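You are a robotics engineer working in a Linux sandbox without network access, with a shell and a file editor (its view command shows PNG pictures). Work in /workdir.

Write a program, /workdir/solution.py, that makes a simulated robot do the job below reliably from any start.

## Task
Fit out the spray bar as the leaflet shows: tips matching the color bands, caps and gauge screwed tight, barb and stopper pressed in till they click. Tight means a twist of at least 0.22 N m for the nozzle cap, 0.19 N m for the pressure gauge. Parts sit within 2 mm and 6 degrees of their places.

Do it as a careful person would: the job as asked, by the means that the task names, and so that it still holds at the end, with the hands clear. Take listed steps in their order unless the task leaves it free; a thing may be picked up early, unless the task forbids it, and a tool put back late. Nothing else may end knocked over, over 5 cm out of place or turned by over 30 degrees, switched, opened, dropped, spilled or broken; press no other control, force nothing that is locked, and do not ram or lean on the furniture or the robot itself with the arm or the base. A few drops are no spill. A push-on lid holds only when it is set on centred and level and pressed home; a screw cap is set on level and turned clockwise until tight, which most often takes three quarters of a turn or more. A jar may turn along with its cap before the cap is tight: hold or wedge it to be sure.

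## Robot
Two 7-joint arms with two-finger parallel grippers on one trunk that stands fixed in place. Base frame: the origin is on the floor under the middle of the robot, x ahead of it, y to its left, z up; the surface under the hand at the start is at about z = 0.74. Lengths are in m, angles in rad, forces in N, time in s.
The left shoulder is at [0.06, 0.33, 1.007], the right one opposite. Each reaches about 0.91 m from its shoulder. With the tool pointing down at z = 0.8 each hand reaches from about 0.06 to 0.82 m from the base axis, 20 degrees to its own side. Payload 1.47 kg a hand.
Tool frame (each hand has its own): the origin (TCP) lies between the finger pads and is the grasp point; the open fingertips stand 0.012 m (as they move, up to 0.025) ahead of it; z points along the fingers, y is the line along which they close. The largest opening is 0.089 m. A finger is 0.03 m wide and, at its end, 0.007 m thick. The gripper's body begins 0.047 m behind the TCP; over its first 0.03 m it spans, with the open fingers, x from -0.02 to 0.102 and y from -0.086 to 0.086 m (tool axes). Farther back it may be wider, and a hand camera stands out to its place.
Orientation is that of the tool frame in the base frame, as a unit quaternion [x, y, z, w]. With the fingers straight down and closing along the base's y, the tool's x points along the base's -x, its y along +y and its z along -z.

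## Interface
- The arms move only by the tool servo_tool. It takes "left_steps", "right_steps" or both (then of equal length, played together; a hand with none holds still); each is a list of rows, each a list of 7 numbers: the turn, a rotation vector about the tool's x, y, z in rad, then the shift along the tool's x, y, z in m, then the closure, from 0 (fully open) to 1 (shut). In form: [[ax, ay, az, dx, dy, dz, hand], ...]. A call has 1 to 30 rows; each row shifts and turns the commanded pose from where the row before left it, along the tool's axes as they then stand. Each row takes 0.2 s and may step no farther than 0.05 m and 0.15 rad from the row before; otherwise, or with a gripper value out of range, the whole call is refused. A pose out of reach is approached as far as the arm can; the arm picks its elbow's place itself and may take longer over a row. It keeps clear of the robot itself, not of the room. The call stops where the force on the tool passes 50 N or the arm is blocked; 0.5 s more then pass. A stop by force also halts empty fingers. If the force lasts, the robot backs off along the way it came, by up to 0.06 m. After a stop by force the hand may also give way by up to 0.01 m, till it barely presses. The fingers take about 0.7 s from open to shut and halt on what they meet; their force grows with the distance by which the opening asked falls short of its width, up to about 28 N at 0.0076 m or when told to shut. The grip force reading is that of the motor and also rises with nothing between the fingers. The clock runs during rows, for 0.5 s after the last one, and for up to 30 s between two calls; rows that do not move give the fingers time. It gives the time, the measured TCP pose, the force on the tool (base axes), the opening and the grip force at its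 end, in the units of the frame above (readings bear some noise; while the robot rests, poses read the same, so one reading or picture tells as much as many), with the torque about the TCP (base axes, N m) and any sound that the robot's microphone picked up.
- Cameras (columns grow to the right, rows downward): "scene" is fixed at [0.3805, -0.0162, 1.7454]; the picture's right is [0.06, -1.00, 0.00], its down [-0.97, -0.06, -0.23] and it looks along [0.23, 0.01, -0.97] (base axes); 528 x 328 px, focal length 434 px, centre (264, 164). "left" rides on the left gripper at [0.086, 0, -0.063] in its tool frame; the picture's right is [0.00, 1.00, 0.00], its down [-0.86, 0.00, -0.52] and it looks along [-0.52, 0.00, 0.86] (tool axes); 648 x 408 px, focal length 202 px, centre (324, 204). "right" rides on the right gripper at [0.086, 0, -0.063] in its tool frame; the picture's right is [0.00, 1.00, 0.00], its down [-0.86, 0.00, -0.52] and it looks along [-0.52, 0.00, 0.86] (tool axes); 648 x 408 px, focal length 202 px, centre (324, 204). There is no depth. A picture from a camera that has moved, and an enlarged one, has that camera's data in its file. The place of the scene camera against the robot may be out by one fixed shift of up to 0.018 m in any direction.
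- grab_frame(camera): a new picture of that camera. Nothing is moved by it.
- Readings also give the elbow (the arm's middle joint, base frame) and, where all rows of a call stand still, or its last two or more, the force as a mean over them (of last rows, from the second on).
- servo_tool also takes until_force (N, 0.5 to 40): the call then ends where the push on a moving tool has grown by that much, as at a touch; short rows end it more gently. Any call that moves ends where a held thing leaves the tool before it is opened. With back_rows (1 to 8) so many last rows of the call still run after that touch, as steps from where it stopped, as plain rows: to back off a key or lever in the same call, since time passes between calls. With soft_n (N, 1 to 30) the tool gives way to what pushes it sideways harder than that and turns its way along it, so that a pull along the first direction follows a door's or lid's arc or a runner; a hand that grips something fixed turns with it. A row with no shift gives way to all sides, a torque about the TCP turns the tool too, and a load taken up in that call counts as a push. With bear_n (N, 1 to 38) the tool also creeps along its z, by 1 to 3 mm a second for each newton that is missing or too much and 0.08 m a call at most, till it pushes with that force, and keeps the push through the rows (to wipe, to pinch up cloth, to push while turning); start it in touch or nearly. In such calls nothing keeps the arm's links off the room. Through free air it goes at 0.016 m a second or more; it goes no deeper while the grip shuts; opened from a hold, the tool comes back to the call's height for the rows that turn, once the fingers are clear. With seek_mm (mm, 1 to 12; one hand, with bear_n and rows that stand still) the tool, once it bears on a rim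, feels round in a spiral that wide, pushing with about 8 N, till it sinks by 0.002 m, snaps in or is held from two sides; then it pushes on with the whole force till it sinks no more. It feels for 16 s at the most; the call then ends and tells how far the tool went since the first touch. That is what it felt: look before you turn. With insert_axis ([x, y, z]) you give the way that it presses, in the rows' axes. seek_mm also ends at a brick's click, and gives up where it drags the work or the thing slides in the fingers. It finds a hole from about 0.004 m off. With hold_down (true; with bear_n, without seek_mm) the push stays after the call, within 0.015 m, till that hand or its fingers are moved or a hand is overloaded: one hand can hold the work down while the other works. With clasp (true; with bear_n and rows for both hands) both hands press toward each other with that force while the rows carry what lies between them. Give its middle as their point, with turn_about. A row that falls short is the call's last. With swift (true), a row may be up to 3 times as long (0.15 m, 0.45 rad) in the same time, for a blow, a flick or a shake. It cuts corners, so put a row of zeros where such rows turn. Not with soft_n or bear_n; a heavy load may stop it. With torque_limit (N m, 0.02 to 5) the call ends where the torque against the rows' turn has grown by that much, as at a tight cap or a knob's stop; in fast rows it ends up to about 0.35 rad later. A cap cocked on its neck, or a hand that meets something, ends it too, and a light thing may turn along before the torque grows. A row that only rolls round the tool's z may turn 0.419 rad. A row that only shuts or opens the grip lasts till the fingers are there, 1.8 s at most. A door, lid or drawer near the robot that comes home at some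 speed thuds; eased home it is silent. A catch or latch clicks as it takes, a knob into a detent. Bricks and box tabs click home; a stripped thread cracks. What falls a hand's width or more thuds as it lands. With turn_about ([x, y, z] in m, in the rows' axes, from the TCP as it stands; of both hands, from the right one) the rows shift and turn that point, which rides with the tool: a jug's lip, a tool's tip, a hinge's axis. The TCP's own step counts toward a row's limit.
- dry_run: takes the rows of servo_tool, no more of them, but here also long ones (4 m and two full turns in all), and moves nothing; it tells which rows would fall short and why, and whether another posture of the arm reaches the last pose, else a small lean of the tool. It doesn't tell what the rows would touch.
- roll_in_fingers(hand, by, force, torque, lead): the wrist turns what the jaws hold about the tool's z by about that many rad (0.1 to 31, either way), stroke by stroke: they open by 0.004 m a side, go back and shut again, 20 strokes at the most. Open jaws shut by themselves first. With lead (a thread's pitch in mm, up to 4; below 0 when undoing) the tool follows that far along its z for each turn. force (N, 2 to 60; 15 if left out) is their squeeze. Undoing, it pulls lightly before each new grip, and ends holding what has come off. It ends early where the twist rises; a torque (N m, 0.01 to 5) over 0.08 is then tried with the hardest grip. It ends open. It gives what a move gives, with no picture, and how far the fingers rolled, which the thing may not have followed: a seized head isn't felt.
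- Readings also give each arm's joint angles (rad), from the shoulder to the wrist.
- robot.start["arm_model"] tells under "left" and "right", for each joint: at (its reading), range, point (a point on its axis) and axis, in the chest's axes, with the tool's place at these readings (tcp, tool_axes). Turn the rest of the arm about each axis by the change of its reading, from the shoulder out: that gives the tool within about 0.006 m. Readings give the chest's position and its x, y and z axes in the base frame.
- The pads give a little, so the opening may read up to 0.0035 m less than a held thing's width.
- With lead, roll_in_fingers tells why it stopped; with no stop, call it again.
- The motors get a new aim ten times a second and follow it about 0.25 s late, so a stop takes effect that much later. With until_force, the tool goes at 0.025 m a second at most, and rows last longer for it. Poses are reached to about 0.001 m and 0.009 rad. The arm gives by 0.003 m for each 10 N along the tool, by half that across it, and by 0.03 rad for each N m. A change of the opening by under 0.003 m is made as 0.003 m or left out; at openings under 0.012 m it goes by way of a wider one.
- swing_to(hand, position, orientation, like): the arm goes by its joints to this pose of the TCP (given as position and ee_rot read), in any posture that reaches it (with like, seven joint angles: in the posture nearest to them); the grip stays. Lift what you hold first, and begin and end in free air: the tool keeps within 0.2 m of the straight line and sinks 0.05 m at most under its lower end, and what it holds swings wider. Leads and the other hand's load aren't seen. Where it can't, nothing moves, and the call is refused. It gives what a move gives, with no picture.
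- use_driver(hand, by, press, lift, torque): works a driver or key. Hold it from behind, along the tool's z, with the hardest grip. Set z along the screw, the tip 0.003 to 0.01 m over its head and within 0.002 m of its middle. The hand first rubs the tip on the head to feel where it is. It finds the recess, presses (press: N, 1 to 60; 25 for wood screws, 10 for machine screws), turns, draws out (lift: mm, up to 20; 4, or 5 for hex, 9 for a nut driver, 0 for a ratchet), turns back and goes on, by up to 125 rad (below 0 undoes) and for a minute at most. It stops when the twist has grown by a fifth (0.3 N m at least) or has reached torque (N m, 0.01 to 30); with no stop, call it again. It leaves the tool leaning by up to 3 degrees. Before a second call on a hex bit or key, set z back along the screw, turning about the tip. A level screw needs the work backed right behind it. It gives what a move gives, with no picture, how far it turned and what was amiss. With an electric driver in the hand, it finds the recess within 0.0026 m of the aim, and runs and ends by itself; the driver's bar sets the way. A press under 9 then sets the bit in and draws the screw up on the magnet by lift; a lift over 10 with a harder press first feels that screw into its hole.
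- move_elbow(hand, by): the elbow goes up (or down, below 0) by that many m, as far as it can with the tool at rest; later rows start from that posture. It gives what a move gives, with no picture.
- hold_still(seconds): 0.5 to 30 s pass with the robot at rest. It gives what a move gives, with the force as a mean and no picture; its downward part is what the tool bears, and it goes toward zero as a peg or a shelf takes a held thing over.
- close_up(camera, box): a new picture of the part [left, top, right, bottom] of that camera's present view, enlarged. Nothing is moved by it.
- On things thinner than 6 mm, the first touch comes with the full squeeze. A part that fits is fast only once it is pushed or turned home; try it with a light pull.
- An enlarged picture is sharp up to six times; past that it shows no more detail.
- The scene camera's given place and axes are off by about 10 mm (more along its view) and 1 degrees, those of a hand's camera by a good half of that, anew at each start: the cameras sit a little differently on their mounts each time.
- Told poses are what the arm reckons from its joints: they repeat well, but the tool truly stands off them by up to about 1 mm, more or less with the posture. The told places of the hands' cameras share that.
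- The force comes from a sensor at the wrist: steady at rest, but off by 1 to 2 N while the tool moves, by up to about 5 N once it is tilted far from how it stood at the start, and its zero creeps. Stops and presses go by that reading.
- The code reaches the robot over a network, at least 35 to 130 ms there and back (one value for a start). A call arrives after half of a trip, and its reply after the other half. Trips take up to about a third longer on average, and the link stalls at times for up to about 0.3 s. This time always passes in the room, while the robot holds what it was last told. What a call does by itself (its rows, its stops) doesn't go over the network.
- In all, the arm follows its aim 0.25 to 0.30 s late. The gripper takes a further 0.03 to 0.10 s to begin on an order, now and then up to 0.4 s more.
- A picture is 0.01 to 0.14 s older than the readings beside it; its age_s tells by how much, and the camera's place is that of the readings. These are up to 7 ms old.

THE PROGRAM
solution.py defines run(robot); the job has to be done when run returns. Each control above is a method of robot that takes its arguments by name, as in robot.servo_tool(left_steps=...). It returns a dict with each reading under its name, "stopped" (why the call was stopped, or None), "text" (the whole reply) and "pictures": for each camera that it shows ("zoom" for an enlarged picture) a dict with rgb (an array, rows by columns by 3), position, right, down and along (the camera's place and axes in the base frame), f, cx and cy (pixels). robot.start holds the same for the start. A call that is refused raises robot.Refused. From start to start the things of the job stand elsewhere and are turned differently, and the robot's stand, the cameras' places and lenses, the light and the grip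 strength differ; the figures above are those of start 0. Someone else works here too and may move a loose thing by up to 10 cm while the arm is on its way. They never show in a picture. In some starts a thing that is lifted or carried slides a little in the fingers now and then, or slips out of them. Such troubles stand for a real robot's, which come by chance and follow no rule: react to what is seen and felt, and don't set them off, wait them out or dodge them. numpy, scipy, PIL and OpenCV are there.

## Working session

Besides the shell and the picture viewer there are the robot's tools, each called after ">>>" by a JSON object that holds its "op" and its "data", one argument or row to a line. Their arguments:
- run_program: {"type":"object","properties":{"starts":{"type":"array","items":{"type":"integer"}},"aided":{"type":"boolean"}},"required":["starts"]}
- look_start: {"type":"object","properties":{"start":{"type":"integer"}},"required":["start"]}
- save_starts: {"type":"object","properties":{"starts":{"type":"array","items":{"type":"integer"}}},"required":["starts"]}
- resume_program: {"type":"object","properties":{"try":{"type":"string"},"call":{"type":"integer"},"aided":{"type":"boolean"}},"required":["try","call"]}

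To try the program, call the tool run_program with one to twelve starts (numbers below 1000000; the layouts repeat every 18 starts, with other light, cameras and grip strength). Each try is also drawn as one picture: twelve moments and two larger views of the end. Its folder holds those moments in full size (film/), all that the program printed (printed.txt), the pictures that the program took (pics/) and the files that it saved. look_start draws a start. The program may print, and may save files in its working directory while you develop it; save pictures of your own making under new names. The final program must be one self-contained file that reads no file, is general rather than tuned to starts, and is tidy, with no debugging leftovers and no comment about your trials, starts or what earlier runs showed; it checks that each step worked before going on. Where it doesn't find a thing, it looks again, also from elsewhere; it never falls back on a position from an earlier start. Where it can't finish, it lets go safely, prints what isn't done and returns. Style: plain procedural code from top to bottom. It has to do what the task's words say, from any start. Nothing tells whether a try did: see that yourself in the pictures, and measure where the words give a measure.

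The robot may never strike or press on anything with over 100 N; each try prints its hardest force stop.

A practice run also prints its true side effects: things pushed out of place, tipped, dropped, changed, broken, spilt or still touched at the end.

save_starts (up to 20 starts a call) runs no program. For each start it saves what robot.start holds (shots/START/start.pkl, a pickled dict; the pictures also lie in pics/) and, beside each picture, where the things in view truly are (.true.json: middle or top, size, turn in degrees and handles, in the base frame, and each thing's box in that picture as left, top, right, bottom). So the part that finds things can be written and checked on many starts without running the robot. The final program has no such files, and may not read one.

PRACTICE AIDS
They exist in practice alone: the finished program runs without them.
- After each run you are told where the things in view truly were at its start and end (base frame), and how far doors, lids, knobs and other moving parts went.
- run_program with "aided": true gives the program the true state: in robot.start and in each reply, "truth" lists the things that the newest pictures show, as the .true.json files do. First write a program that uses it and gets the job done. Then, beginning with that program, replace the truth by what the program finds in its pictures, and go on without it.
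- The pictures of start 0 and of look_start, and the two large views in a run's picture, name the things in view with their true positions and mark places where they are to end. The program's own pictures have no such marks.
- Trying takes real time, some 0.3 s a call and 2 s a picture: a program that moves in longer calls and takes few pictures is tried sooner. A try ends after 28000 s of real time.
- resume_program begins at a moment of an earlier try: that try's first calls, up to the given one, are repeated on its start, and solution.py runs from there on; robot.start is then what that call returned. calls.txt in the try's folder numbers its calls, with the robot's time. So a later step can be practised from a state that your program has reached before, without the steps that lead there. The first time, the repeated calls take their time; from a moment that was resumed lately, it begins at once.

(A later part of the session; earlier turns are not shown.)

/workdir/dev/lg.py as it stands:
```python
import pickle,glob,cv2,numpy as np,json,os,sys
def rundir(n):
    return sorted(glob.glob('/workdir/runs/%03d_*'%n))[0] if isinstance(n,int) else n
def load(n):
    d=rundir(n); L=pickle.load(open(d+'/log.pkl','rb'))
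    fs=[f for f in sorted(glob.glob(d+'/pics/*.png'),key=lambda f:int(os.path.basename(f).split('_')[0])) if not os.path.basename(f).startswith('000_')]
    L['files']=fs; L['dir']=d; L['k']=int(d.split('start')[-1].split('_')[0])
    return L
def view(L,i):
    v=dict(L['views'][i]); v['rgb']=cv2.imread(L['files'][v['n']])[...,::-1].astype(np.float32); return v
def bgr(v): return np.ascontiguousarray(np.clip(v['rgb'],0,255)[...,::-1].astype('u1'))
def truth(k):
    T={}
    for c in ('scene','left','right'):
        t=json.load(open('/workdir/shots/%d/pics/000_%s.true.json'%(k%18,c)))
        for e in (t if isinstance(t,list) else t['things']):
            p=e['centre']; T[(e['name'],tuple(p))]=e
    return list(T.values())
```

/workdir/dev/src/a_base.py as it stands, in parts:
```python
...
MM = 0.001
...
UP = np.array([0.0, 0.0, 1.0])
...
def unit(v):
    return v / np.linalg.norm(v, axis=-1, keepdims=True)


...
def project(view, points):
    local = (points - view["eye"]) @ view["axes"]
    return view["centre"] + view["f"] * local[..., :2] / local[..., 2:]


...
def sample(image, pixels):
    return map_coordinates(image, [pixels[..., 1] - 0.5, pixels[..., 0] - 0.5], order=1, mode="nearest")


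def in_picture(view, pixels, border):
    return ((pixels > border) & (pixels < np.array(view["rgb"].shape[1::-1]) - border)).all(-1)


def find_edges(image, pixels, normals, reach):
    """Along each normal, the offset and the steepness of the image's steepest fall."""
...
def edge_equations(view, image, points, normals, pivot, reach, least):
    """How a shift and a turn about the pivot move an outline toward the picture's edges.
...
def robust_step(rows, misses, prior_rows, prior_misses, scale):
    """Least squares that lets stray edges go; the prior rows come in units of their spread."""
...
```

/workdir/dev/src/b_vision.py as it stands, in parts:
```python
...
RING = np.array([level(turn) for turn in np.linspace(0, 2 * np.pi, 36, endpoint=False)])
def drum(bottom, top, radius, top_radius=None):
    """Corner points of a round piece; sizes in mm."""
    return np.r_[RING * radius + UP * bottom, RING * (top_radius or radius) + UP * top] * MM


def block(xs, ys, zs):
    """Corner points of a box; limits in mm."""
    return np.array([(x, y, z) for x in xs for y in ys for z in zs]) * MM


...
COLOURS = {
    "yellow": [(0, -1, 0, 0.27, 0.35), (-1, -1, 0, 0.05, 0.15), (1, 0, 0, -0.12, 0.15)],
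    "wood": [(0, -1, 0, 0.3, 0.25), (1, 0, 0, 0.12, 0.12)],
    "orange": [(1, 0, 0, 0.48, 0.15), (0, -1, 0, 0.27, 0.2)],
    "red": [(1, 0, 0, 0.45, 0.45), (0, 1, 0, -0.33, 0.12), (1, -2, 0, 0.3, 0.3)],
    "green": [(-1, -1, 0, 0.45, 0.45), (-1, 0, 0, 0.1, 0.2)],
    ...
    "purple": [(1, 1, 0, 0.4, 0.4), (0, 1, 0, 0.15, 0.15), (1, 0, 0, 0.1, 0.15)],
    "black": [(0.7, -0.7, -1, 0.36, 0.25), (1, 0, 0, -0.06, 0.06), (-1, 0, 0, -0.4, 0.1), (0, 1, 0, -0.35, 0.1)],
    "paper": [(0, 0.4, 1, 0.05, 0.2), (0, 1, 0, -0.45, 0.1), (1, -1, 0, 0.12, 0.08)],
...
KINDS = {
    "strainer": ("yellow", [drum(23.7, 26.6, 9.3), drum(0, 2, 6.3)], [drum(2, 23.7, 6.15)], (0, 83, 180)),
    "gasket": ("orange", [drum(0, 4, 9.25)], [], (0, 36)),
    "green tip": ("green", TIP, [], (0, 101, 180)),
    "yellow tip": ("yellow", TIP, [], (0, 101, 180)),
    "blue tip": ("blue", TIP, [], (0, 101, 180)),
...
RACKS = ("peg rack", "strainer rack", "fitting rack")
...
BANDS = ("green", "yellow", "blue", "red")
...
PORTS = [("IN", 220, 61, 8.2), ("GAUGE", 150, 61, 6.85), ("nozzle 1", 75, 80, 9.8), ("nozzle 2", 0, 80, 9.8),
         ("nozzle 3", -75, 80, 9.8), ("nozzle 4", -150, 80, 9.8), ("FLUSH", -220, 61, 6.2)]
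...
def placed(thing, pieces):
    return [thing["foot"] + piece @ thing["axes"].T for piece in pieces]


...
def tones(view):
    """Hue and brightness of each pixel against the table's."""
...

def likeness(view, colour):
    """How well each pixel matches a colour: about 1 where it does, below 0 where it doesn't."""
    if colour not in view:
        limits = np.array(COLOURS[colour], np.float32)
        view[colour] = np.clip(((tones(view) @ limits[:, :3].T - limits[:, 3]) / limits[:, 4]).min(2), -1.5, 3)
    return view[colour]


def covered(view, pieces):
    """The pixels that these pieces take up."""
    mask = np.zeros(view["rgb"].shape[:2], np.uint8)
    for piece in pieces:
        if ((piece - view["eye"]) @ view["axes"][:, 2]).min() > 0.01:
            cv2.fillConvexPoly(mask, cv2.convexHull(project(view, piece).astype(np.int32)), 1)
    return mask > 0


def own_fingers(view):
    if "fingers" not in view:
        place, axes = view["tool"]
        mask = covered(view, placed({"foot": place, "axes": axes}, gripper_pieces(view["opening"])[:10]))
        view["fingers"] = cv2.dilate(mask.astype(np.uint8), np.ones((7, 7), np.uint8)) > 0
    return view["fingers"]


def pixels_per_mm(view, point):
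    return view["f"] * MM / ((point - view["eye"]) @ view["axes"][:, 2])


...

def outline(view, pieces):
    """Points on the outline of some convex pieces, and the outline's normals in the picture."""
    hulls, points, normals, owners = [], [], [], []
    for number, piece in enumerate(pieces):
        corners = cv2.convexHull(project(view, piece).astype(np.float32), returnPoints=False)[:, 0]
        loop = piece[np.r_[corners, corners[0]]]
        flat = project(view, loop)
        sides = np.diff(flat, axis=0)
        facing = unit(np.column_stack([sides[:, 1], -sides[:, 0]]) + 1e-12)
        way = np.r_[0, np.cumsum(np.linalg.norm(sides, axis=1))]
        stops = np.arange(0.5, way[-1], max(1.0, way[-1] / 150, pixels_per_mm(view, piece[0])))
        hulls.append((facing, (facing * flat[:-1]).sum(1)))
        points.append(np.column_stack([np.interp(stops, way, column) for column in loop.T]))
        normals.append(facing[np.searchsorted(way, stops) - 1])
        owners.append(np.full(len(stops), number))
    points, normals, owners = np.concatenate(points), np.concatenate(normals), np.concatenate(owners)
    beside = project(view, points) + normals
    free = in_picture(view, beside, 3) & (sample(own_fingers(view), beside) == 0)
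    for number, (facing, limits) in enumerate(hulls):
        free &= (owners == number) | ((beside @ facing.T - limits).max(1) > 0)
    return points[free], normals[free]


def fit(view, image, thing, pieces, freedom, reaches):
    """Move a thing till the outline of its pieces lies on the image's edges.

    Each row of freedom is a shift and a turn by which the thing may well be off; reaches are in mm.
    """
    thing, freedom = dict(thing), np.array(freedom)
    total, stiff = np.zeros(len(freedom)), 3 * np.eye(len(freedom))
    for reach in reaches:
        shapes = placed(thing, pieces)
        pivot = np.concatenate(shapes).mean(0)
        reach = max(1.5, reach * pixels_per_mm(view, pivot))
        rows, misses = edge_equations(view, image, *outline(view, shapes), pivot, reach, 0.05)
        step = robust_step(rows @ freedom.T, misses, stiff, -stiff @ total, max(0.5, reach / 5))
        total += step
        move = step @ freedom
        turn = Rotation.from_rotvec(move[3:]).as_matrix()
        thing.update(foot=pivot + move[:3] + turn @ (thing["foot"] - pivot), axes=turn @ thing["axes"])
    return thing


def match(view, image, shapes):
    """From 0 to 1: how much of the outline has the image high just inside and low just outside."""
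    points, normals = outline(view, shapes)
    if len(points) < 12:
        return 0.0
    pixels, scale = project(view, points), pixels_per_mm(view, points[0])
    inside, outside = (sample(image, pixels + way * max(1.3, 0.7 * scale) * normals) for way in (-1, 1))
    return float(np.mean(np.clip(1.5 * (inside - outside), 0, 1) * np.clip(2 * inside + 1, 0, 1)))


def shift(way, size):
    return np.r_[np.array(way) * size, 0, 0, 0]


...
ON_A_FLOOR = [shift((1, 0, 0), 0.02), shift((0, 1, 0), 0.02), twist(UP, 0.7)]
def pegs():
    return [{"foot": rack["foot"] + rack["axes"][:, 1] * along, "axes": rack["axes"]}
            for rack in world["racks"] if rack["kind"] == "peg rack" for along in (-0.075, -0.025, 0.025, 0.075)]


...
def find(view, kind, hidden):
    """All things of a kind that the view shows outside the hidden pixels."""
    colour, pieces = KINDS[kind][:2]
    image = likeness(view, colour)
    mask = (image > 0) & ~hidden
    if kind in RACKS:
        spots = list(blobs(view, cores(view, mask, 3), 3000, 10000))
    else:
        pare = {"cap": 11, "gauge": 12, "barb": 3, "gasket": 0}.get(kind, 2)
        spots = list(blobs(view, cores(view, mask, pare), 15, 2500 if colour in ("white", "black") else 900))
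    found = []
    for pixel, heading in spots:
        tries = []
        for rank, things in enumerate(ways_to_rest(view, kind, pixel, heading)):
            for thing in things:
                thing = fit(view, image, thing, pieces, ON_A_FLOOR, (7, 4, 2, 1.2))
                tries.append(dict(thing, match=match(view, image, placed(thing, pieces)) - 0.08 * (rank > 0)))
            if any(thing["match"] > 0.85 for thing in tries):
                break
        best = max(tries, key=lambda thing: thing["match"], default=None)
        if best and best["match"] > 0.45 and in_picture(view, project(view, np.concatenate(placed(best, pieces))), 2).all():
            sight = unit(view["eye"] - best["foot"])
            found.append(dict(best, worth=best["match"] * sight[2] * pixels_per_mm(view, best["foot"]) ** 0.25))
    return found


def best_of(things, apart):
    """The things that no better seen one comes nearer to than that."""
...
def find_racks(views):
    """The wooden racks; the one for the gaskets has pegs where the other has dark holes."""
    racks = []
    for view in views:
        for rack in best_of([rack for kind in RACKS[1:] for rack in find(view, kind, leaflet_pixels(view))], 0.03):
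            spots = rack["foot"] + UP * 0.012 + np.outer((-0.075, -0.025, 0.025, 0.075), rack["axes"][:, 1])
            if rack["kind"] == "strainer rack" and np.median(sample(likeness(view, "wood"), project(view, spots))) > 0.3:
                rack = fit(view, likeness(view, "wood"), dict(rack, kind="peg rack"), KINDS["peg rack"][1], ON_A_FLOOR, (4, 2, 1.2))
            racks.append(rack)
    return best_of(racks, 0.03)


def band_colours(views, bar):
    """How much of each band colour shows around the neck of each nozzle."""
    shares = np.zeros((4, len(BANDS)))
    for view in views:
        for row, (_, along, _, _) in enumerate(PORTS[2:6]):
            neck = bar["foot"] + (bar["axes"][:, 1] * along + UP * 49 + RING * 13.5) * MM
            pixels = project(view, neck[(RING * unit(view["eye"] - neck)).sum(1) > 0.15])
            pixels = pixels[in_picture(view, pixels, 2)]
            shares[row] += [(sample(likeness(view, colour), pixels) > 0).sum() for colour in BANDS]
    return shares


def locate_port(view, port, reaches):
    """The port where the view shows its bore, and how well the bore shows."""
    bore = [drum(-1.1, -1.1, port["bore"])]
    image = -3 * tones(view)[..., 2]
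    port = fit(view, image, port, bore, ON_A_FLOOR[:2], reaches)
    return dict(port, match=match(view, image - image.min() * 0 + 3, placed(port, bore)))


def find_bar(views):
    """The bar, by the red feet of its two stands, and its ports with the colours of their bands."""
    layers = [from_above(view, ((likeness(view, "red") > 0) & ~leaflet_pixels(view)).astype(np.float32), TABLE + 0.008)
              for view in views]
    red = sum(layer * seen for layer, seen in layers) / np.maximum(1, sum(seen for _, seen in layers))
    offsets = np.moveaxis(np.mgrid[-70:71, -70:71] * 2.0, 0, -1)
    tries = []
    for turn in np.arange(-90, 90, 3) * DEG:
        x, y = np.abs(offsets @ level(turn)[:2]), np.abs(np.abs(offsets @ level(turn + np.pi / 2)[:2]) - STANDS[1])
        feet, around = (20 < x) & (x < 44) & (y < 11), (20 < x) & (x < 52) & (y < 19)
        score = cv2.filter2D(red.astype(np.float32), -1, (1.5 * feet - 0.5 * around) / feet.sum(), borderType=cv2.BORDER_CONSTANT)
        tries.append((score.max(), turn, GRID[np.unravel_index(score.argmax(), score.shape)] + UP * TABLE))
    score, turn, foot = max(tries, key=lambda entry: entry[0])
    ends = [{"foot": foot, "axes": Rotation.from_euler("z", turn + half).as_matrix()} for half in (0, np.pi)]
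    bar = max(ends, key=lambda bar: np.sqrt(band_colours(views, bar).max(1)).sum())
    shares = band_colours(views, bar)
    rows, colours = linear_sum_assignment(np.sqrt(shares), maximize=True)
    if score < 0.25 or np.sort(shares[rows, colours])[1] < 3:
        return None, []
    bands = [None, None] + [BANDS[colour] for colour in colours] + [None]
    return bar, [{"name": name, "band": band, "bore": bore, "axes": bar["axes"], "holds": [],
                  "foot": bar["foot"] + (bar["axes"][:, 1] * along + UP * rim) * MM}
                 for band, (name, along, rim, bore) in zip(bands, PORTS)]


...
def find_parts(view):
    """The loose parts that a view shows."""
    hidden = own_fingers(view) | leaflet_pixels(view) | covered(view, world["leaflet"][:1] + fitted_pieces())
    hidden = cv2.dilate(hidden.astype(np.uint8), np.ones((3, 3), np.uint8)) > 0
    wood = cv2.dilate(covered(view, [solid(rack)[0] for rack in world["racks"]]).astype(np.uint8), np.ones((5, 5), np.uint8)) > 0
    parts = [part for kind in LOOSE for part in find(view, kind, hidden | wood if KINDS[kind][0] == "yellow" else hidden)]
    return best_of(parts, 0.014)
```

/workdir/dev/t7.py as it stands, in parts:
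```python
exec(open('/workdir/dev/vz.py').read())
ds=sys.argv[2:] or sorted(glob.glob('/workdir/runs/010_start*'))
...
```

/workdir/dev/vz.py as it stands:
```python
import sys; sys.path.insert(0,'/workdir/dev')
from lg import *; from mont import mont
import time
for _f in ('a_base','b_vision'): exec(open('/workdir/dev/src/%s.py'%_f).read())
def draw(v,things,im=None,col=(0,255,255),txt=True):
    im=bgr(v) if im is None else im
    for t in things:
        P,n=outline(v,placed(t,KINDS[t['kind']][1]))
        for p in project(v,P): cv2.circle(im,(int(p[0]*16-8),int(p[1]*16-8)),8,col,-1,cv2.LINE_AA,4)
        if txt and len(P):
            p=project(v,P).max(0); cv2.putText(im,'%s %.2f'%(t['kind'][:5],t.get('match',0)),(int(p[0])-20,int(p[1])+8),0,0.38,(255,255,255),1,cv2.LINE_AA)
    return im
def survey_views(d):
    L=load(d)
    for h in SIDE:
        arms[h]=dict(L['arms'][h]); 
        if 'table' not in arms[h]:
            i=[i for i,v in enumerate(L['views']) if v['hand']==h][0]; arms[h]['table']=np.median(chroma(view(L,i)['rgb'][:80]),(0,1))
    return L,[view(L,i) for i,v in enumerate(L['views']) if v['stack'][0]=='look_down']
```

View /workdir/v/a.png

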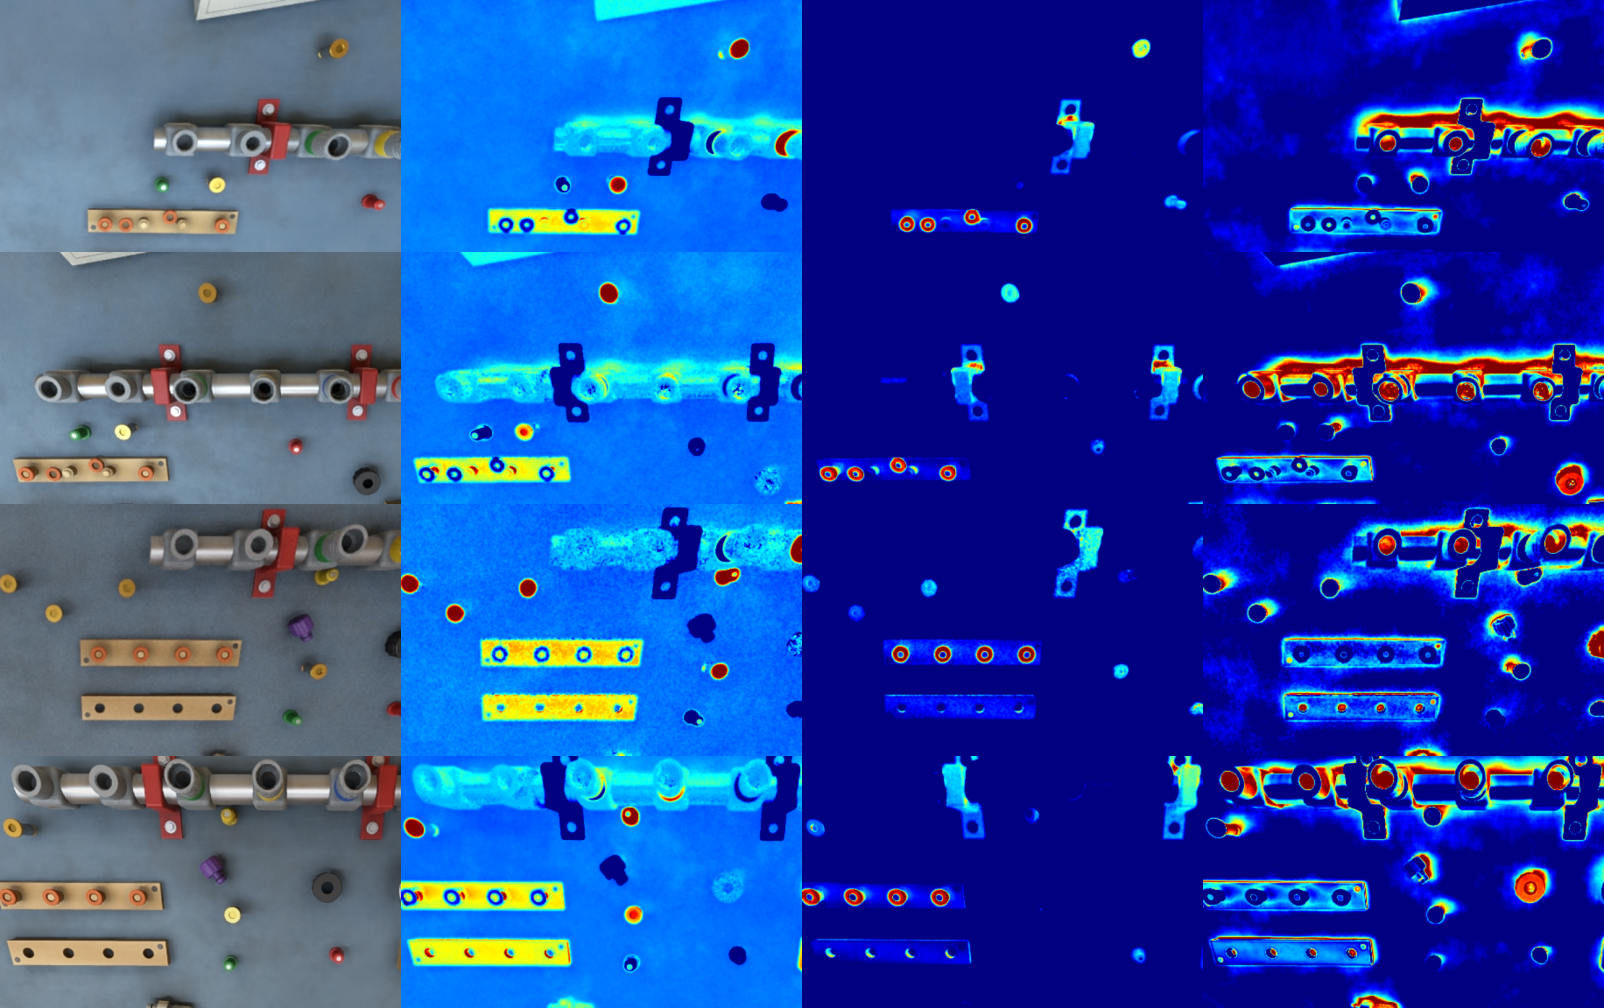

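```bash
cd /workdir && python3 - <<'EOF'
s=open('dev/src/b_vision.py').read()
s=s.replace('''"orange": [(1, 0, 0, 0.48, 0.15), (0, -1, 0, 0.27, 0.2)],''','''"orange": [(1, 0.3, 0, 0.33, 0.2), (0, -1, 0, 0.27, 0.2), (1, 1, 0, -0.12, 0.15)],''')
a=s.index("def likeness"); b=s.index("def covered")
s=s[:a]+'''def likeness(view, colour):
    """How well each pixel matches a colour: about 1 where it does, below 0 where it doesn't."""
    if colour not in view:
        limits = np.array(COLOURS[colour], np.float32)
        view[colour] = ((tones(view) @ limits[:, :3].T - limits[:, 3]) / limits[:, 4]).min(2)
    return view[colour]


def contrast(view, colour):
    """An image in which things of that colour stand out with true edges."""
    return tones(view) @ np.float32(COLOURS[colour][0][:3]) / COLOURS[colour][0][4]


'''+s[b:]
a=s.index("def match"); b=s.index("def shift")
s=s[:a]+'''def match(view, image, inside, shapes):
    """From 0 to 1: how much of the outline lies on an edge of the image, with the right thing inside."""
    points, normals = outline(view, shapes)
    if len(points) < 12:
        return 0.0
    pixels, scale = project(view, points), pixels_per_mm(view, points[0])
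    misses, steepness = find_edges(image, pixels, normals, max(2.0, 1.5 * scale))
    filled = sample(inside, pixels - max(1.5, scale) * normals) > 0
    return float(np.mean(filled * (steepness > 0.06) / (1 + (misses / max(1.0, 0.7 * scale)) ** 2)))


'''+s[b:]
s=s.replace('''    image = likeness(view, colour)
    mask = (image > 0) & ~hidden''','''    image, inside = contrast(view, colour), likeness(view, colour)
    mask = (inside > 0) & ~hidden''')
s=s.replace("match(view, image, placed(thing, pieces))","match(view, image, inside, placed(thing, pieces))")
s=s.replace('''thing["match"] > 0.85 for''','''thing["match"] > 0.8 for''').replace('best["match"] > 0.45','best["match"] > 0.35')
s=s.replace('''rack = fit(view, likeness(view, "wood"), dict''','''rack = fit(view, contrast(view, "wood"), dict''')
s=s.replace("return best_of(parts, 0.014)","return best_of(parts, 0.0175)")
s=s.replace('''match(view, image - image.min() * 0 + 3, placed(port, bore))''','''match(view, image, image + 1, placed(port, bore))''')
s=s.replace("    if score < 0.25 or np.sort(shares[rows, colours])[1] < 3:","    print('bar',round(score,2),shares[rows,colours])#DBG\n    if score < 0.2 or np.sort(shares[rows, colours])[1] < 3:")
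open('dev/src/b_vision.py','w').write(s)
EOF
sed -i 's/0\.014)/0.0175)/' dev/t7.py; python3 dev/t7.py 11
```

```text
bar 0.4 [11. 15. 14. 25.]
1 t 1.8 1.4 bar [ 0.698 -0.034] 0 gybr [('fitti', [0.518, -0.278]), ('strai', [0.518, 0.193]), ('peg r', [0.588, 0.195])] leaf [ 0.77 -0.39]
   MISSED strainer [ 0.603 -0.179  0.753]
   err 2.4 max 3.5 lowest 0.52 others [('gauge', [0.548, -0.384, 0.762], 0.81), ('stopper', [0.537, -0.109, 0.752], 0.63), ('barb', [0.425, -0.358, 0.753], 0.5), ('strainer', [0.609, -0.172, 0.753], 0.52), ('strainer', [0.591, -0.191, 0.753], 0.51)]
bar 0.41 [14. 15. 10. 18.]
11 t 1.6 1.4 bar [0.702 0.016] 0 gybr [('fitti', [0.52, -0.228]), ('strai', [0.52, 0.243]), ('fitti', [0.594, 0.242])] leaf [ 0.83 -0.21]
   WRONG strainer [0.795 0.074 0.753] yellow tip [0.799 0.079 0.75 ] 0.82
   WRONG gasket [0.586 0.293 0.748] gasket [0.589 0.294 0.757] 0.95
   WRONG gasket [0.598 0.236 0.748] gasket [0.595 0.237 0.757] 0.92
   err 1.5 max 6.2 lowest 0.64 others [('stopper', [0.699, -0.267, 0.752], 0.82), ('gauge', [0.371, -0.098, 0.762], 0.66), ('yellow tip', [0.397, 0.311, 0.75], 0.38)]
bar 0.43 [4. 0. 2. 5.]Traceback (most recent call last):
  File "/workdir/dev/t7.py", line 7, in <module>
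    per=[find_parts(v) for v in vs]; P=best_of(sum(per,[]),0.0175)
         ~~~~~~~~~~^^^
  File "<string>", line 419, in find_parts
  File "<string>", line 414, in fitted_pieces
  File "<string>", line 69, in placed
TypeError: 'NoneType' object is not subscriptable
```

```bash
cd /workdir && python3 - <<'EOF'
s=open('dev/src/b_vision.py').read()
a=s.index("            neck = bar"); b=s.index("    return shares")
s=s[:a]+'''            neck = covered(view, placed(bar, [drum(43, 55, 17) + np.array([0, along, 0]) * MM]))
            shares[row] += [(likeness(view, colour)[neck] > 0).sum() for colour in BANDS]
'''+s[b:]
s=s.replace("for kind in RACKS[1:] for rack in find","for kind in RACKS for rack in find")
a=s.index('''            if rack["kind"] == "strainer rack" and'''); b=s.index("    return best_of(racks")
s=s[:a]+'''            holed = np.median(sample(likeness(view, "wood"), project(view, spots))) < 0.3
            racks.append(rack if rack["kind"] == "fitting rack" else dict(rack, kind="strainer rack" if holed else "peg rack"))
'''+s[b:]
s=s.replace("np.sort(shares[rows, colours])[1] < 3","np.sort(shares[rows, colours])[1] < 20")
open('dev/src/b_vision.py','w').write(s)
EOF
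python3 dev/t7.py 1
```

```text
bar 0.4 [235. 572. 176. 357.]
1 t 1.6 1.3 bar [ 0.698 -0.034] 0 gybr [('fitti', [0.518, -0.278]), ('peg r', [0.588, 0.195]), ('strai', [0.518, 0.193])] leaf [ 0.77 -0.39]
   MISSED strainer [ 0.603 -0.179  0.753]
   err 2.4 max 3.5 lowest 0.52 others [('gauge', [0.548, -0.384, 0.762], 0.81), ('stopper', [0.537, -0.109, 0.752], 0.63), ('barb', [0.425, -0.358, 0.753], 0.5), ('strainer', [0.609, -0.172, 0.753], 0.52), ('strainer', [0.591, -0.191, 0.753], 0.51)]
bar 0.41 [268. 560. 194. 393.]
11 t 1.5 1.1 bar [0.702 0.016] 0 gybr [('fitti', [0.52, -0.228]), ('peg r', [0.59, 0.245]), ('strai', [0.521, 0.242])] leaf [ 0.83 -0.21]
   WRONG strainer [0.795 0.074 0.753] yellow tip [0.799 0.079 0.75 ] 0.82
   err 1.0 max 6.2 lowest 0.64 others [('stopper', [0.699, -0.267, 0.752], 0.82), ('gauge', [0.371, -0.098, 0.762], 0.66), ('yellow tip', [0.397, 0.311, 0.75], 0.38)]
bar 0.43 [163. 179. 146. 491.]
12 t 1.6 1.2 bar [0.812 0.014] 0 gybr [('peg r', [0.691, 0.248]), ('fitti', [0.621, -0.234]), ('strai', [0.621, 0.25])] leaf [0.86 0.01]
   WRONG strainer [0.768 0.416 0.753] yellow tip [0.77  0.421 0.75 ] 0.74
   WRONG strainer [0.763 0.288 0.753] yellow tip [0.766 0.289 0.75 ] 0.94
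   err 2.4 max 5.7 lowest 0.74 others [('stopper', [0.72, 0.079, 0.752], 0.84), ('gauge', [0.706, -0.148, 0.762], 0.64), ('red tip', [0.762, 0.127, 0.748], 0.45), ('red tip', [0.763, -0.099, 0.748], 0.41), ('red tip', [0.79, 0.115, 0.75], 0.39), ('red tip', [0.791, -0.08, 0.748], 0.4), ('red tip', [0.792, 0.14, 0.748], 0.37), ('barb', [0.539, 0.145, 0.753], 0.37), ('red tip', [0.794, -0.109, 0.75], 0.36)]
bar 0.44 [313. 542. 190. 405.]
2 t 1.7 1.4 bar [ 0.754 -0.084] 0 gybr [('fitti', [0.573, -0.334]), ('peg r', [0.642, 0.145]), ('peg r', [0.571, 0.146])] leaf [ 0.84 -0.27]
   WRONG strainer [0.769 0.184 0.753] yellow tip [0.77  0.182 0.75 ] 0.75
   err 2.5 max 4.9 lowest 0.54 others [('stopper', [0.689, -0.469, 0.752], 0.79), ('gauge', [0.518, -0.079, 0.762], 0.61), ('barb', [0.648, -0.126, 0.753], 0.43)]
bar 0.42 [240. 581. 262.   0.]
3 t 1.5 1.2 bar [ 0.702 -0.184] 180 bygr [('peg r', [0.59, 0.046]), ('fitti', [0.521, -0.432]), ('strai', [0.52, 0.047])] leaf [ 0.76 -0.51]
   err 0.7 max 1.6 lowest 0.61 others [('stopper', [0.522, -0.241, 0.752], 0.83), ('gauge', [0.418, -0.502, 0.762], 0.73), ('barb', [0.491, -0.304, 0.753], 0.45)]
bar 0.41 [313. 520. 174. 431.]
8 t 1.7 1.1 bar [ 0.754 -0.036] 0 gybr [('peg r', [0.643, 0.197]), ('fitti', [0.573, -0.284]), ('strai', [0.574, 0.196])] leaf [ 0.87 -0.2 ]
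   err 2.4 max 3.2 lowest 0.58 others [('stopper', [0.477, -0.313, 0.752], 0.84), ('barb', [0.694, -0.448, 0.753], 0.78), ('gauge', [0.539, -0.148, 0.762], 0.76)]
```

View /workdir/v/a.png

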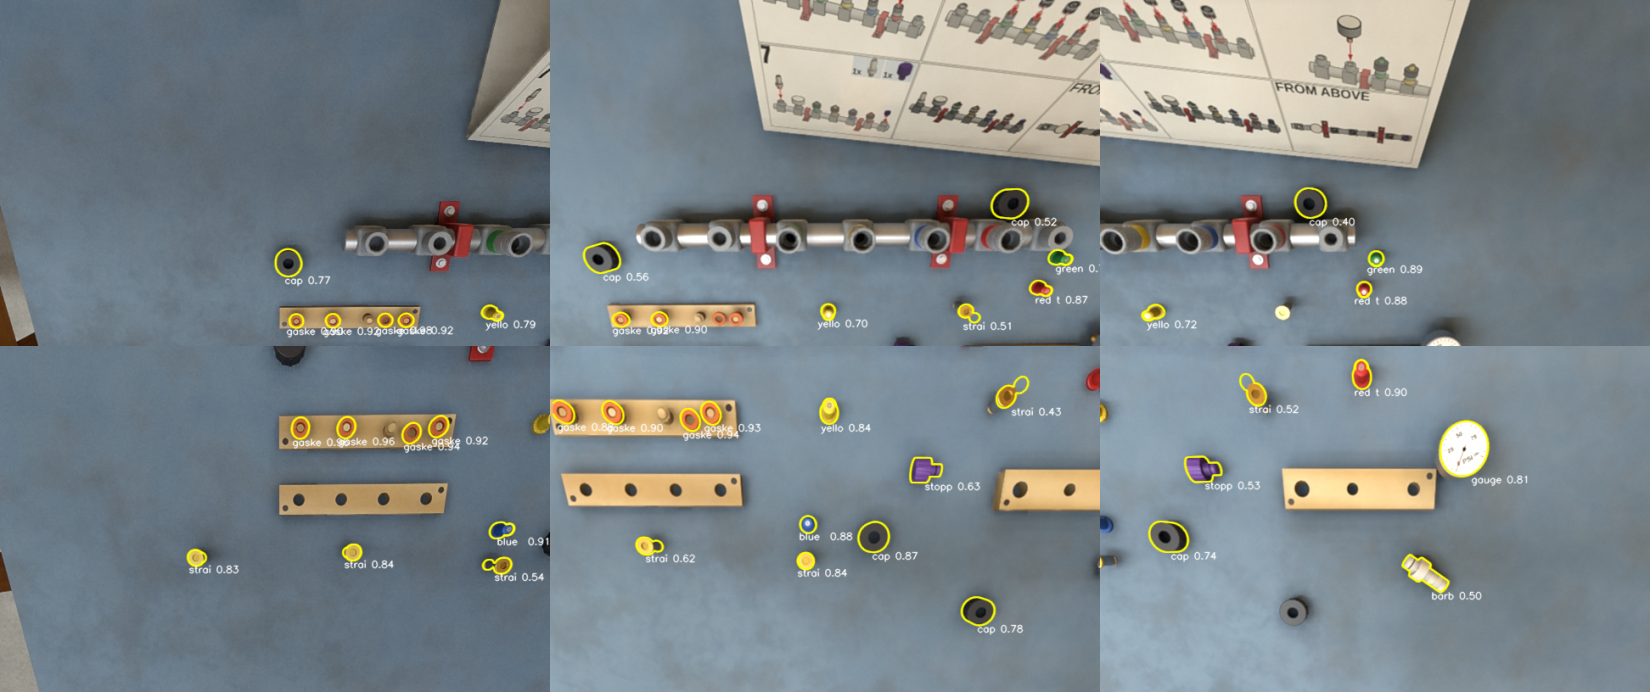

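```bash
cd /workdir && python3 - <<'EOF'
s=open('dev/src/b_vision.py').read()
# outline with plain pieces as occluders
a=s.index("def outline"); b=s.index("def fit(")
s=s[:a]+'''def outline(view, pieces, plain=()):
    """Points on the outline of some convex pieces, and the outline's normals in the picture.

    The plain pieces have no outline of their own; they only hide what lies behind them.
    """
    hulls, points, normals, owners = [], [], [], []
    for number, piece in enumerate(list(pieces) + list(plain)):
        corners = cv2.convexHull(project(view, piece).astype(np.float32), returnPoints=False)[:, 0]
        loop = piece[np.r_[corners, corners[0]]]
        flat = project(view, loop)
        sides = np.diff(flat, axis=0)
        facing = unit(np.column_stack([sides[:, 1], -sides[:, 0]]) + 1e-12)
        way = np.r_[0, np.cumsum(np.linalg.norm(sides, axis=1))]
        stops = np.arange(0.5, way[-1], max(1.0, way[-1] / 150, pixels_per_mm(view, piece[0])))
        hulls.append((facing, (facing * flat[:-1]).sum(1), np.linalg.norm(piece.mean(0) - view["eye"])))
        points.append(np.column_stack([np.interp(stops, way, column) for column in loop.T]))
        normals.append(facing[np.searchsorted(way, stops) - 1])
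        owners.append(np.full(len(stops), number))
    points, normals, owners = np.concatenate(points), np.concatenate(normals), np.concatenate(owners)
    beside, depths = project(view, points) + normals, np.array([hull[2] for hull in hulls])[owners]
    free = (owners < len(pieces)) & in_picture(view, beside, 3) & (sample(own_fingers(view), beside) == 0)
    for number, (facing, limits, depth) in enumerate(hulls):
        clear = (owners == number) | ((beside @ facing.T - limits).max(1) > 0)
        free &= clear | ((depths < depth) & (number >= len(pieces)))
    return points[free], normals[free]


def outline_of(view, thing):
    return outline(view, *(placed(thing, pieces) for pieces in KINDS[thing["kind"]][1:3]))


'''+s[b:]
a=s.index("def fit("); b=s.index("def shift")
s=s[:a]+'''def fit(view, thing, freedom, reaches):
    """Move a thing till its outline lies on the picture's edges, and note from 0 to 1 how well it does.

    Each row of freedom is a shift and a turn by which the thing may well be off; reaches are in mm.
    """
    colour, pieces = KINDS[thing["kind"]][:2]
    image, thing, freedom = contrast(view, colour), dict(thing), np.array(freedom)
    total, stiff = np.zeros(len(freedom)), 3 * np.eye(len(freedom))
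    for reach in reaches:
        pivot = np.concatenate(placed(thing, pieces)).mean(0)
        scale = pixels_per_mm(view, pivot)
        rows, misses = edge_equations(view, image, *outline_of(view, thing), pivot, max(1.5, reach * scale), 0.05)
        step = robust_step(rows @ freedom.T, misses, stiff, -stiff @ total, max(0.5, reach * scale / 5))
        total += step
        move = step @ freedom
        turn = Rotation.from_rotvec(move[3:]).as_matrix()
        thing.update(foot=pivot + move[:3] + turn @ (thing["foot"] - pivot), axes=turn @ thing["axes"])
    points, normals = outline_of(view, thing)
    if len(points) < 12:
        return dict(thing, match=0.0)
    pixels = project(view, points)
    misses, steepness = find_edges(image, pixels, normals, max(2.0, 1.5 * scale))
    filled = sample(likeness(view, colour), pixels - max(1.5, scale) * normals) > 0
    return dict(thing, match=np.mean(filled * (steepness > 0.06) / (1 + (misses / max(1.0, 0.7 * scale)) ** 2)))


'''+s[b:]
s=s.replace('''    return tones(view) @ np.float32(COLOURS[colour][0][:3]) / COLOURS[colour][0][4]''','''    if (colour,) not in view:
        view[colour,] = tones(view) @ np.float32(COLOURS[colour][0][:3]) / COLOURS[colour][0][4]
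    return view[colour,]''')
s=s.replace('''    image, inside = contrast(view, colour), likeness(view, colour)
    mask = (inside > 0) & ~hidden''','''    mask = (likeness(view, colour) > 0) & ~hidden''')
s=s.replace('''                thing = fit(view, image, thing, pieces, ON_A_FLOOR, (7, 4, 2, 1.2))
                tries.append(dict(thing, match=match(view, image, inside, placed(thing, pieces)) - 0.08 * (rank > 0)))''','''                thing = fit(view, thing, ON_A_FLOOR, (7, 4, 2, 1.2))
                tries.append(dict(thing, match=thing["match"] - 0.12 * (rank > 0)))''')
s=s.replace('''            spots = rack["foot"] + UP * 0.012 + np.outer((-0.075, -0.025, 0.025, 0.075), rack["axes"][:, 1])
            holed = np.median(sample(likeness(view, "wood"), project(view, spots))) < 0.3
''','''            light = tones(view)[covered(view, placed(rack, [block((-11, 11), (-88, 88), (9, 9))])), 2]
            holed = np.mean(light < np.median(light) - 0.6) > 0.04
''')
a=s.index("def locate_port"); b=s.index("def find_bar")
s=s[:a]+'''def fit_bar(views, bar):
    """The bar shifted to where its bores show darkest within their rims, with that score."""
    shifts = np.array([(x, y, 0) for x in range(-18, 19, 2) for y in range(-8, 9, 2)]) * MM
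    scores = np.zeros(len(shifts))
    for view in views:
        for _, along, rim, bore in PORTS:
            centre = bar["foot"] + (bar["axes"][:, 1] * along + UP * rim) * MM
            if in_picture(view, project(view, centre), 30):
                for sign, radius in ((1, 11.5), (-1, bore - 2)):
                    pixels = project(view, centre + shifts[:, None] + RING[::2] * radius * MM)
                    scores += sign * np.clip(sample(tones(view)[..., 2], pixels), -0.8, 0).mean(1)
    return dict(bar, foot=bar["foot"] + shifts[scores.argmax()], score=scores.max())


'''+s[b:]
s=s.replace('''    ends = [{"foot": foot, "axes": Rotation.from_euler("z", turn + half).as_matrix()} for half in (0, np.pi)]
    bar = max(ends, key=lambda bar: np.sqrt(band_colours(views, bar).max(1)).sum())
''','''    ends = [fit_bar(views, {"foot": foot, "axes": Rotation.from_euler("z", turn + half).as_matrix()}) for half in (0, np.pi)]
    bar = max(ends, key=lambda bar: bar["score"])
''').replace("print('bar',round(score,2),","print('bar',round(score,2),[round(e['score'],2) for e in ends],")
open('dev/src/b_vision.py','w').write(s)
s=open('dev/vz.py').read().replace("outline(v,placed(t,KINDS[t['kind']][1]))","outline_of(v,t)"); open('dev/vz.py','w').write(s)
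EOF
python3 dev/t7.py 12; cat > dev/t8.py <<'EOF'
exec(open('/workdir/dev/vz.py').read())
L,vs=survey_views('/workdir/runs/010_start1')
for i,P,r in ((3,[0.603,-0.179,0.7666],6.5),(2,[0.38,-0.194,0.757],12),(5,[0.38,-0.194,0.757],12)):
    v=vs[i]; p=project(v,np.array(P)+RING*r*MM)
    print([np.median(sample(tones(v)[...,c],p)).round(2) for c in range(3)],[np.median(sample(v['rgb'][...,c],p)).round() for c in range(3)])
EOF
python3 dev/t8.py
```

```text
bar 0.4 [np.float64(8.04), np.float64(5.33)] [235. 572. 176. 357.]
1 t 1.9 1.5 bar [ 0.698 -0.034] 0 gybr [('fitti', [0.518, -0.278]), ('peg r', [0.588, 0.195]), ('strai', [0.518, 0.193])] leaf [ 0.77 -0.39]
   MISSED strainer [ 0.603 -0.179  0.753]
   err 2.4 max 3.5 lowest 0.52 others [('gauge', [0.548, -0.384, 0.762], np.float64(0.81)), ('stopper', [0.537, -0.109, 0.752], np.float64(0.63)), ('barb', [0.425, -0.358, 0.753], np.float64(0.5)), ('strainer', [0.609, -0.172, 0.753], np.float64(0.47)), ('strainer', [0.613, -0.195, 0.748], np.float64(0.4))]
bar 0.41 [np.float64(7.28), np.float64(4.38)] [268. 553. 194. 379.]
11 t 1.8 1.4 bar [0.7   0.016] 0 gybr [('fitti', [0.52, -0.228]), ('peg r', [0.59, 0.245]), ('strai', [0.521, 0.242])] leaf [ 0.83 -0.21]
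   WRONG strainer [0.795 0.074 0.753] yellow tip [0.799 0.079 0.75 ] 0.82
   err 1.0 max 6.2 lowest 0.64 others [('stopper', [0.699, -0.267, 0.752], np.float64(0.82)), ('gauge', [0.371, -0.098, 0.762], np.float64(0.66)), ('yellow tip', [0.397, 0.311, 0.75], np.float64(0.38))]
bar 0.43 [np.float64(5.42), np.float64(3.17)] [404. 516. 379. 546.]
12 t 1.8 1.2 bar [0.8   0.016] 0 gybr [('peg r', [0.691, 0.248]), ('fitti', [0.621, -0.234]), ('strai', [0.621, 0.25])] leaf [0.86 0.01]
   MISSED strainer [0.768 0.416 0.753]
   WRONG strainer [0.763 0.288 0.753] yellow tip [0.766 0.289 0.75 ] 0.94
   err 2.2 max 3.5 lowest 0.74 others [('stopper', [0.72, 0.079, 0.752], np.float64(0.84)), ('yellow tip', [0.771, 0.426, 0.75], np.float64(0.73)), ('gauge', [0.706, -0.148, 0.762], np.float64(0.64)), ('barb', [0.539, 0.145, 0.753], np.float64(0.37))]
bar 0.44 [np.float64(7.64), np.float64(5.47)] [313. 544. 190. 405.]
2 t 1.7 1.7 bar [ 0.75  -0.084] 0 gybr [('fitti', [0.573, -0.334]), ('strai', [0.642, 0.145]), ('strai', [0.571, 0.146])] leaf [ 0.84 -0.27]
   WRONG gasket [0.64  0.22  0.757] gasket [0.641 0.221 0.754] 0.92
   WRONG gasket [0.64  0.17  0.757] gasket [0.641 0.171 0.754] 0.93
   WRONG gasket [0.64  0.12  0.757] gasket [0.641 0.121 0.754] 0.89
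   WRONG gasket [0.64  0.07  0.757] gasket [0.641 0.07  0.754] 0.93
   err 2.2 max 4.9 lowest 0.54 others [('stopper', [0.689, -0.469, 0.752], np.float64(0.79)), ('gauge', [0.518, -0.079, 0.762], np.float64(0.61)), ('barb', [0.648, -0.126, 0.753], np.float64(0.43))]
bar 0.42 [np.float64(5.77), np.float64(5.08)] [262. 583. 240.  34.]
3 t 1.7 1.3 bar [ 0.7   -0.184] 0 gybr [('peg r', [0.59, 0.046]), ('fitti', [0.521, -0.432]), ('strai', [0.52, 0.047])] leaf [ 0.76 -0.51]
   err 0.7 max 1.6 lowest 0.61 others [('stopper', [0.522, -0.241, 0.752], np.float64(0.83)), ('gauge', [0.418, -0.502, 0.762], np.float64(0.73)), ('barb', [0.491, -0.304, 0.753], np.float64(0.45))]
bar 0.41 [np.float64(6.38), np.float64(4.17)] [313. 507. 174. 419.]
8 t 1.7 1.3 bar [ 0.75  -0.036] 0 gybr [('peg r', [0.643, 0.197]), ('fitti', [0.573, -0.284]), ('strai', [0.574, 0.196])] leaf [ 0.87 -0.2 ]
   err 2.4 max 3.2 lowest 0.58 others [('stopper', [0.477, -0.313, 0.752], np.float64(0.84)), ('barb', [0.694, -0.448, 0.753], np.float64(0.78)), ('gauge', [0.539, -0.148, 0.762], np.float64(0.76))]
[np.float32(0.1), np.float32(-0.29), np.float32(0.49)] [np.float32(252.0), np.float32(251.0), np.float32(195.0)]
[np.float32(0.1), np.float32(-0.07), np.float32(-0.2)] [np.float32(123.0), np.float32(124.0), np.float32(124.0)]
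[np.float32(0.17), np.float32(-0.12), np.float32(-0.57)] [np.float32(71.0), np.float32(67.0), np.float32(65.0)]
```

```bash
cd /workdir && python3 - <<'EOF'
s=open('dev/src/b_vision.py').read()
s=s.replace('''"yellow": [(0, -1, 0, 0.27, 0.35), (-1, -1, 0, 0.05, 0.15),''','''"yellow": [(0, -1, 0, 0.21, 0.35), (-1, -1, 0, 0.09, 0.15),''')
s=s.replace('''"black": [(0.7, -0.7, -1, 0.36, 0.25), (1, 0, 0, -0.06, 0.06),''','''"black": [(0.7, -0.7, -1, 0.28, 0.25), (1, 0, 0, -0.04, 0.06),''')
s=s.replace('''        clear = (owners == number) | ((beside @ facing.T - limits).max(1) > 0)
        free &= clear | ((depths < depth) & (number >= len(pieces)))
''','''        if number < len(pieces):
            free &= (owners == number) | ((beside @ facing.T - limits).max(1) > 0)
        else:
            free &= (depths < depth) | (((beside - 4 * normals) @ facing.T - limits).max(1) > 0)
''')
s=s.replace('''            light = tones(view)[covered(view, placed(rack, [block((-11, 11), (-88, 88), (9, 9))])), 2]
            holed = np.mean(light < np.median(light) - 0.6) > 0.04
''','''            spots = [drum(10, 10, 4) + np.array([0, along, 0]) for along in PEG_PLACES]
            top, holes = (np.median(tones(view)[covered(view, placed(rack, pieces)), 2]) for pieces in (KINDS[rack["kind"]][1], spots))
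            holed = holes < top - 0.55
''')
s=s.replace("for along in (-0.075, -0.025, 0.025, 0.075)]","for along in PEG_PLACES]").replace("PEG = [","PEG_PLACES = (-0.075, -0.025, 0.025, 0.075)\nPEG = [")
s=s.replace('''"barb": 3, "gasket": 0}''','''"barb": 3, "gasket": 0, "strainer": 1}''')
s=s.replace('''return dict(thing, match=np.mean(filled * (steepness > 0.06) / (1 + (misses / max(1.0, 0.7 * scale)) ** 2)))''','''return dict(thing, match=float(np.mean(filled * (steepness > 0.06) / (1 + (misses / max(1.0, 0.7 * scale)) ** 2))))''')
s=s.replace("    print('bar',round(score,2),[round(e['score'],2) for e in ends],shares[rows,colours])#DBG\n","")
open('dev/src/b_vision.py','w').write(s)
EOF
python3 dev/t7.py 12
```

```text
1 t 1.7 1.5 bar [ 0.698 -0.034] 0 gybr [('fitti', [0.518, -0.278]), ('peg r', [0.588, 0.195]), ('strai', [0.518, 0.193])] leaf [ 0.77 -0.39]
   err 2.4 max 3.5 lowest 0.52 others [('gauge', [0.548, -0.384, 0.762], 0.81), ('stopper', [0.537, -0.109, 0.752], 0.63), ('strainer', [0.613, -0.195, 0.748], 0.66), ('barb', [0.425, -0.358, 0.753], 0.5), ('strainer', [0.602, 0.016, 0.753], 0.46), ('cap', [0.566, -0.406, 0.748], 0.38), ('strainer', [0.434, 0.007, 0.748], 0.37)]
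11 t 1.7 1.5 bar [0.7   0.016] 0 gybr [('fitti', [0.52, -0.228]), ('peg r', [0.59, 0.245]), ('strai', [0.521, 0.242])] leaf [ 0.83 -0.21]
   err 0.7 max 1.8 lowest 0.78 others [('stopper', [0.699, -0.267, 0.752], 0.82), ('gauge', [0.371, -0.098, 0.762], 0.66), ('strainer', [0.801, 0.054, 0.748], 0.66), ('yellow tip', [0.397, 0.311, 0.75], 0.38)]
12 t 1.7 1.2 bar [0.8   0.016] 0 gybr [('peg r', [0.691, 0.248]), ('fitti', [0.621, -0.234]), ('strai', [0.621, 0.25])] leaf [0.86 0.01]
   WRONG strainer [0.763 0.288 0.753] yellow tip [0.766 0.289 0.75 ] 0.94
   err 2.2 max 3.5 lowest 0.74 others [('stopper', [0.72, 0.079, 0.752], 0.84), ('gauge', [0.706, -0.148, 0.762], 0.64), ('barb', [0.539, 0.145, 0.753], 0.37)]
2 t 1.7 1.6 bar [ 0.75  -0.084] 0 gybr [('fitti', [0.573, -0.334]), ('peg r', [0.642, 0.145]), ('strai', [0.571, 0.146])] leaf [ 0.84 -0.27]
   err 2.4 max 4.9 lowest 0.82 others [('stopper', [0.689, -0.469, 0.752], 0.79), ('gauge', [0.518, -0.079, 0.762], 0.61), ('barb', [0.648, -0.126, 0.753], 0.43), ('strainer', [0.618, 0.323, 0.753], 0.54)]
3 t 1.7 1.6 bar [ 0.7   -0.184] 0 gybr [('peg r', [0.59, 0.046]), ('fitti', [0.521, -0.432]), ('strai', [0.52, 0.047])] leaf [ 0.76 -0.51]
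   err 0.8 max 1.9 lowest 0.71 others [('stopper', [0.522, -0.241, 0.752], 0.83), ('gauge', [0.418, -0.502, 0.762], 0.73), ('barb', [0.491, -0.304, 0.753], 0.45)]
8 t 1.7 1.4 bar [ 0.75  -0.036] 0 gybr [('peg r', [0.643, 0.197]), ('fitti', [0.573, -0.284]), ('strai', [0.574, 0.196])] leaf [ 0.87 -0.2 ]
   err 2.4 max 3.2 lowest 0.58 others [('stopper', [0.477, -0.313, 0.752], 0.84), ('barb', [0.694, -0.448, 0.753], 0.78), ('gauge', [0.539, -0.148, 0.762], 0.76)]
```

```bash
cd /workdir && python3 - <<'EOF'
import pickle,numpy as np
s=pickle.load(open('shots/0/start.pkl','rb'))
m=s['arm_model']
for h in m:
    print(h,{k:v for k,v in m[h].items() if k!='joints'} if isinstance(m[h],dict) else type(m[h]))
    for j in m[h]['joints']: print('  ',j)
EOF
grep -n "dry_run" -r dev/e*.py | head -3; grep -h -i -m3 "fall short\|short" runs/00*/printed.txt | cut -c1-400 | head -5
```

```text
left {'at': [1.13778, -0.3166, -0.70581, 1.96803, -0.20752, 1.42227, -2.65395], 'range': [[-3.05433, 3.05433], [-2.02458, 2.05949], [-3.05433, 3.05433], [-0.05236, 3.15905], [-3.05433, 3.05433], [-1.65806, 3.10669], [-3.05433, 3.05433]], 'point': [[0.06, 0.33, 0.0], [0.06, 0.33, 0.0], [0.0217, 0.4128, 0.2784], [0.0686, 0.3926, 0.2909], [0.3851, 0.2424, 0.3148], [0.3851, 0.2424, 0.3148], [0.4522, 0.207, 0.2177]], 'axis': [[0.0, 0.0, -1.0], [0.9077, 0.4196, 0.0], [0.1306, -0.2825, -0.9503], [0.4323, 0.8789, -0.2019], [-0.8733, 0.4638, 0.1491], [0.4693, 0.8831, 0.0018], [0.0002, -0.0022, 1.0]], 'slides': [False, False, False, False, False, False, False], 'tcp': [0.4521, 0.2073, 0.0679], 'tool_axes': [[-1.0, 0.0008, 0.0002], [0.0008, 1.0, 0.0022], [-0.0002, 0.0022, -1.0]]}Traceback (most recent call last):
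  File "<stdin>", line 6, in <module>
KeyError: 'joints'
```

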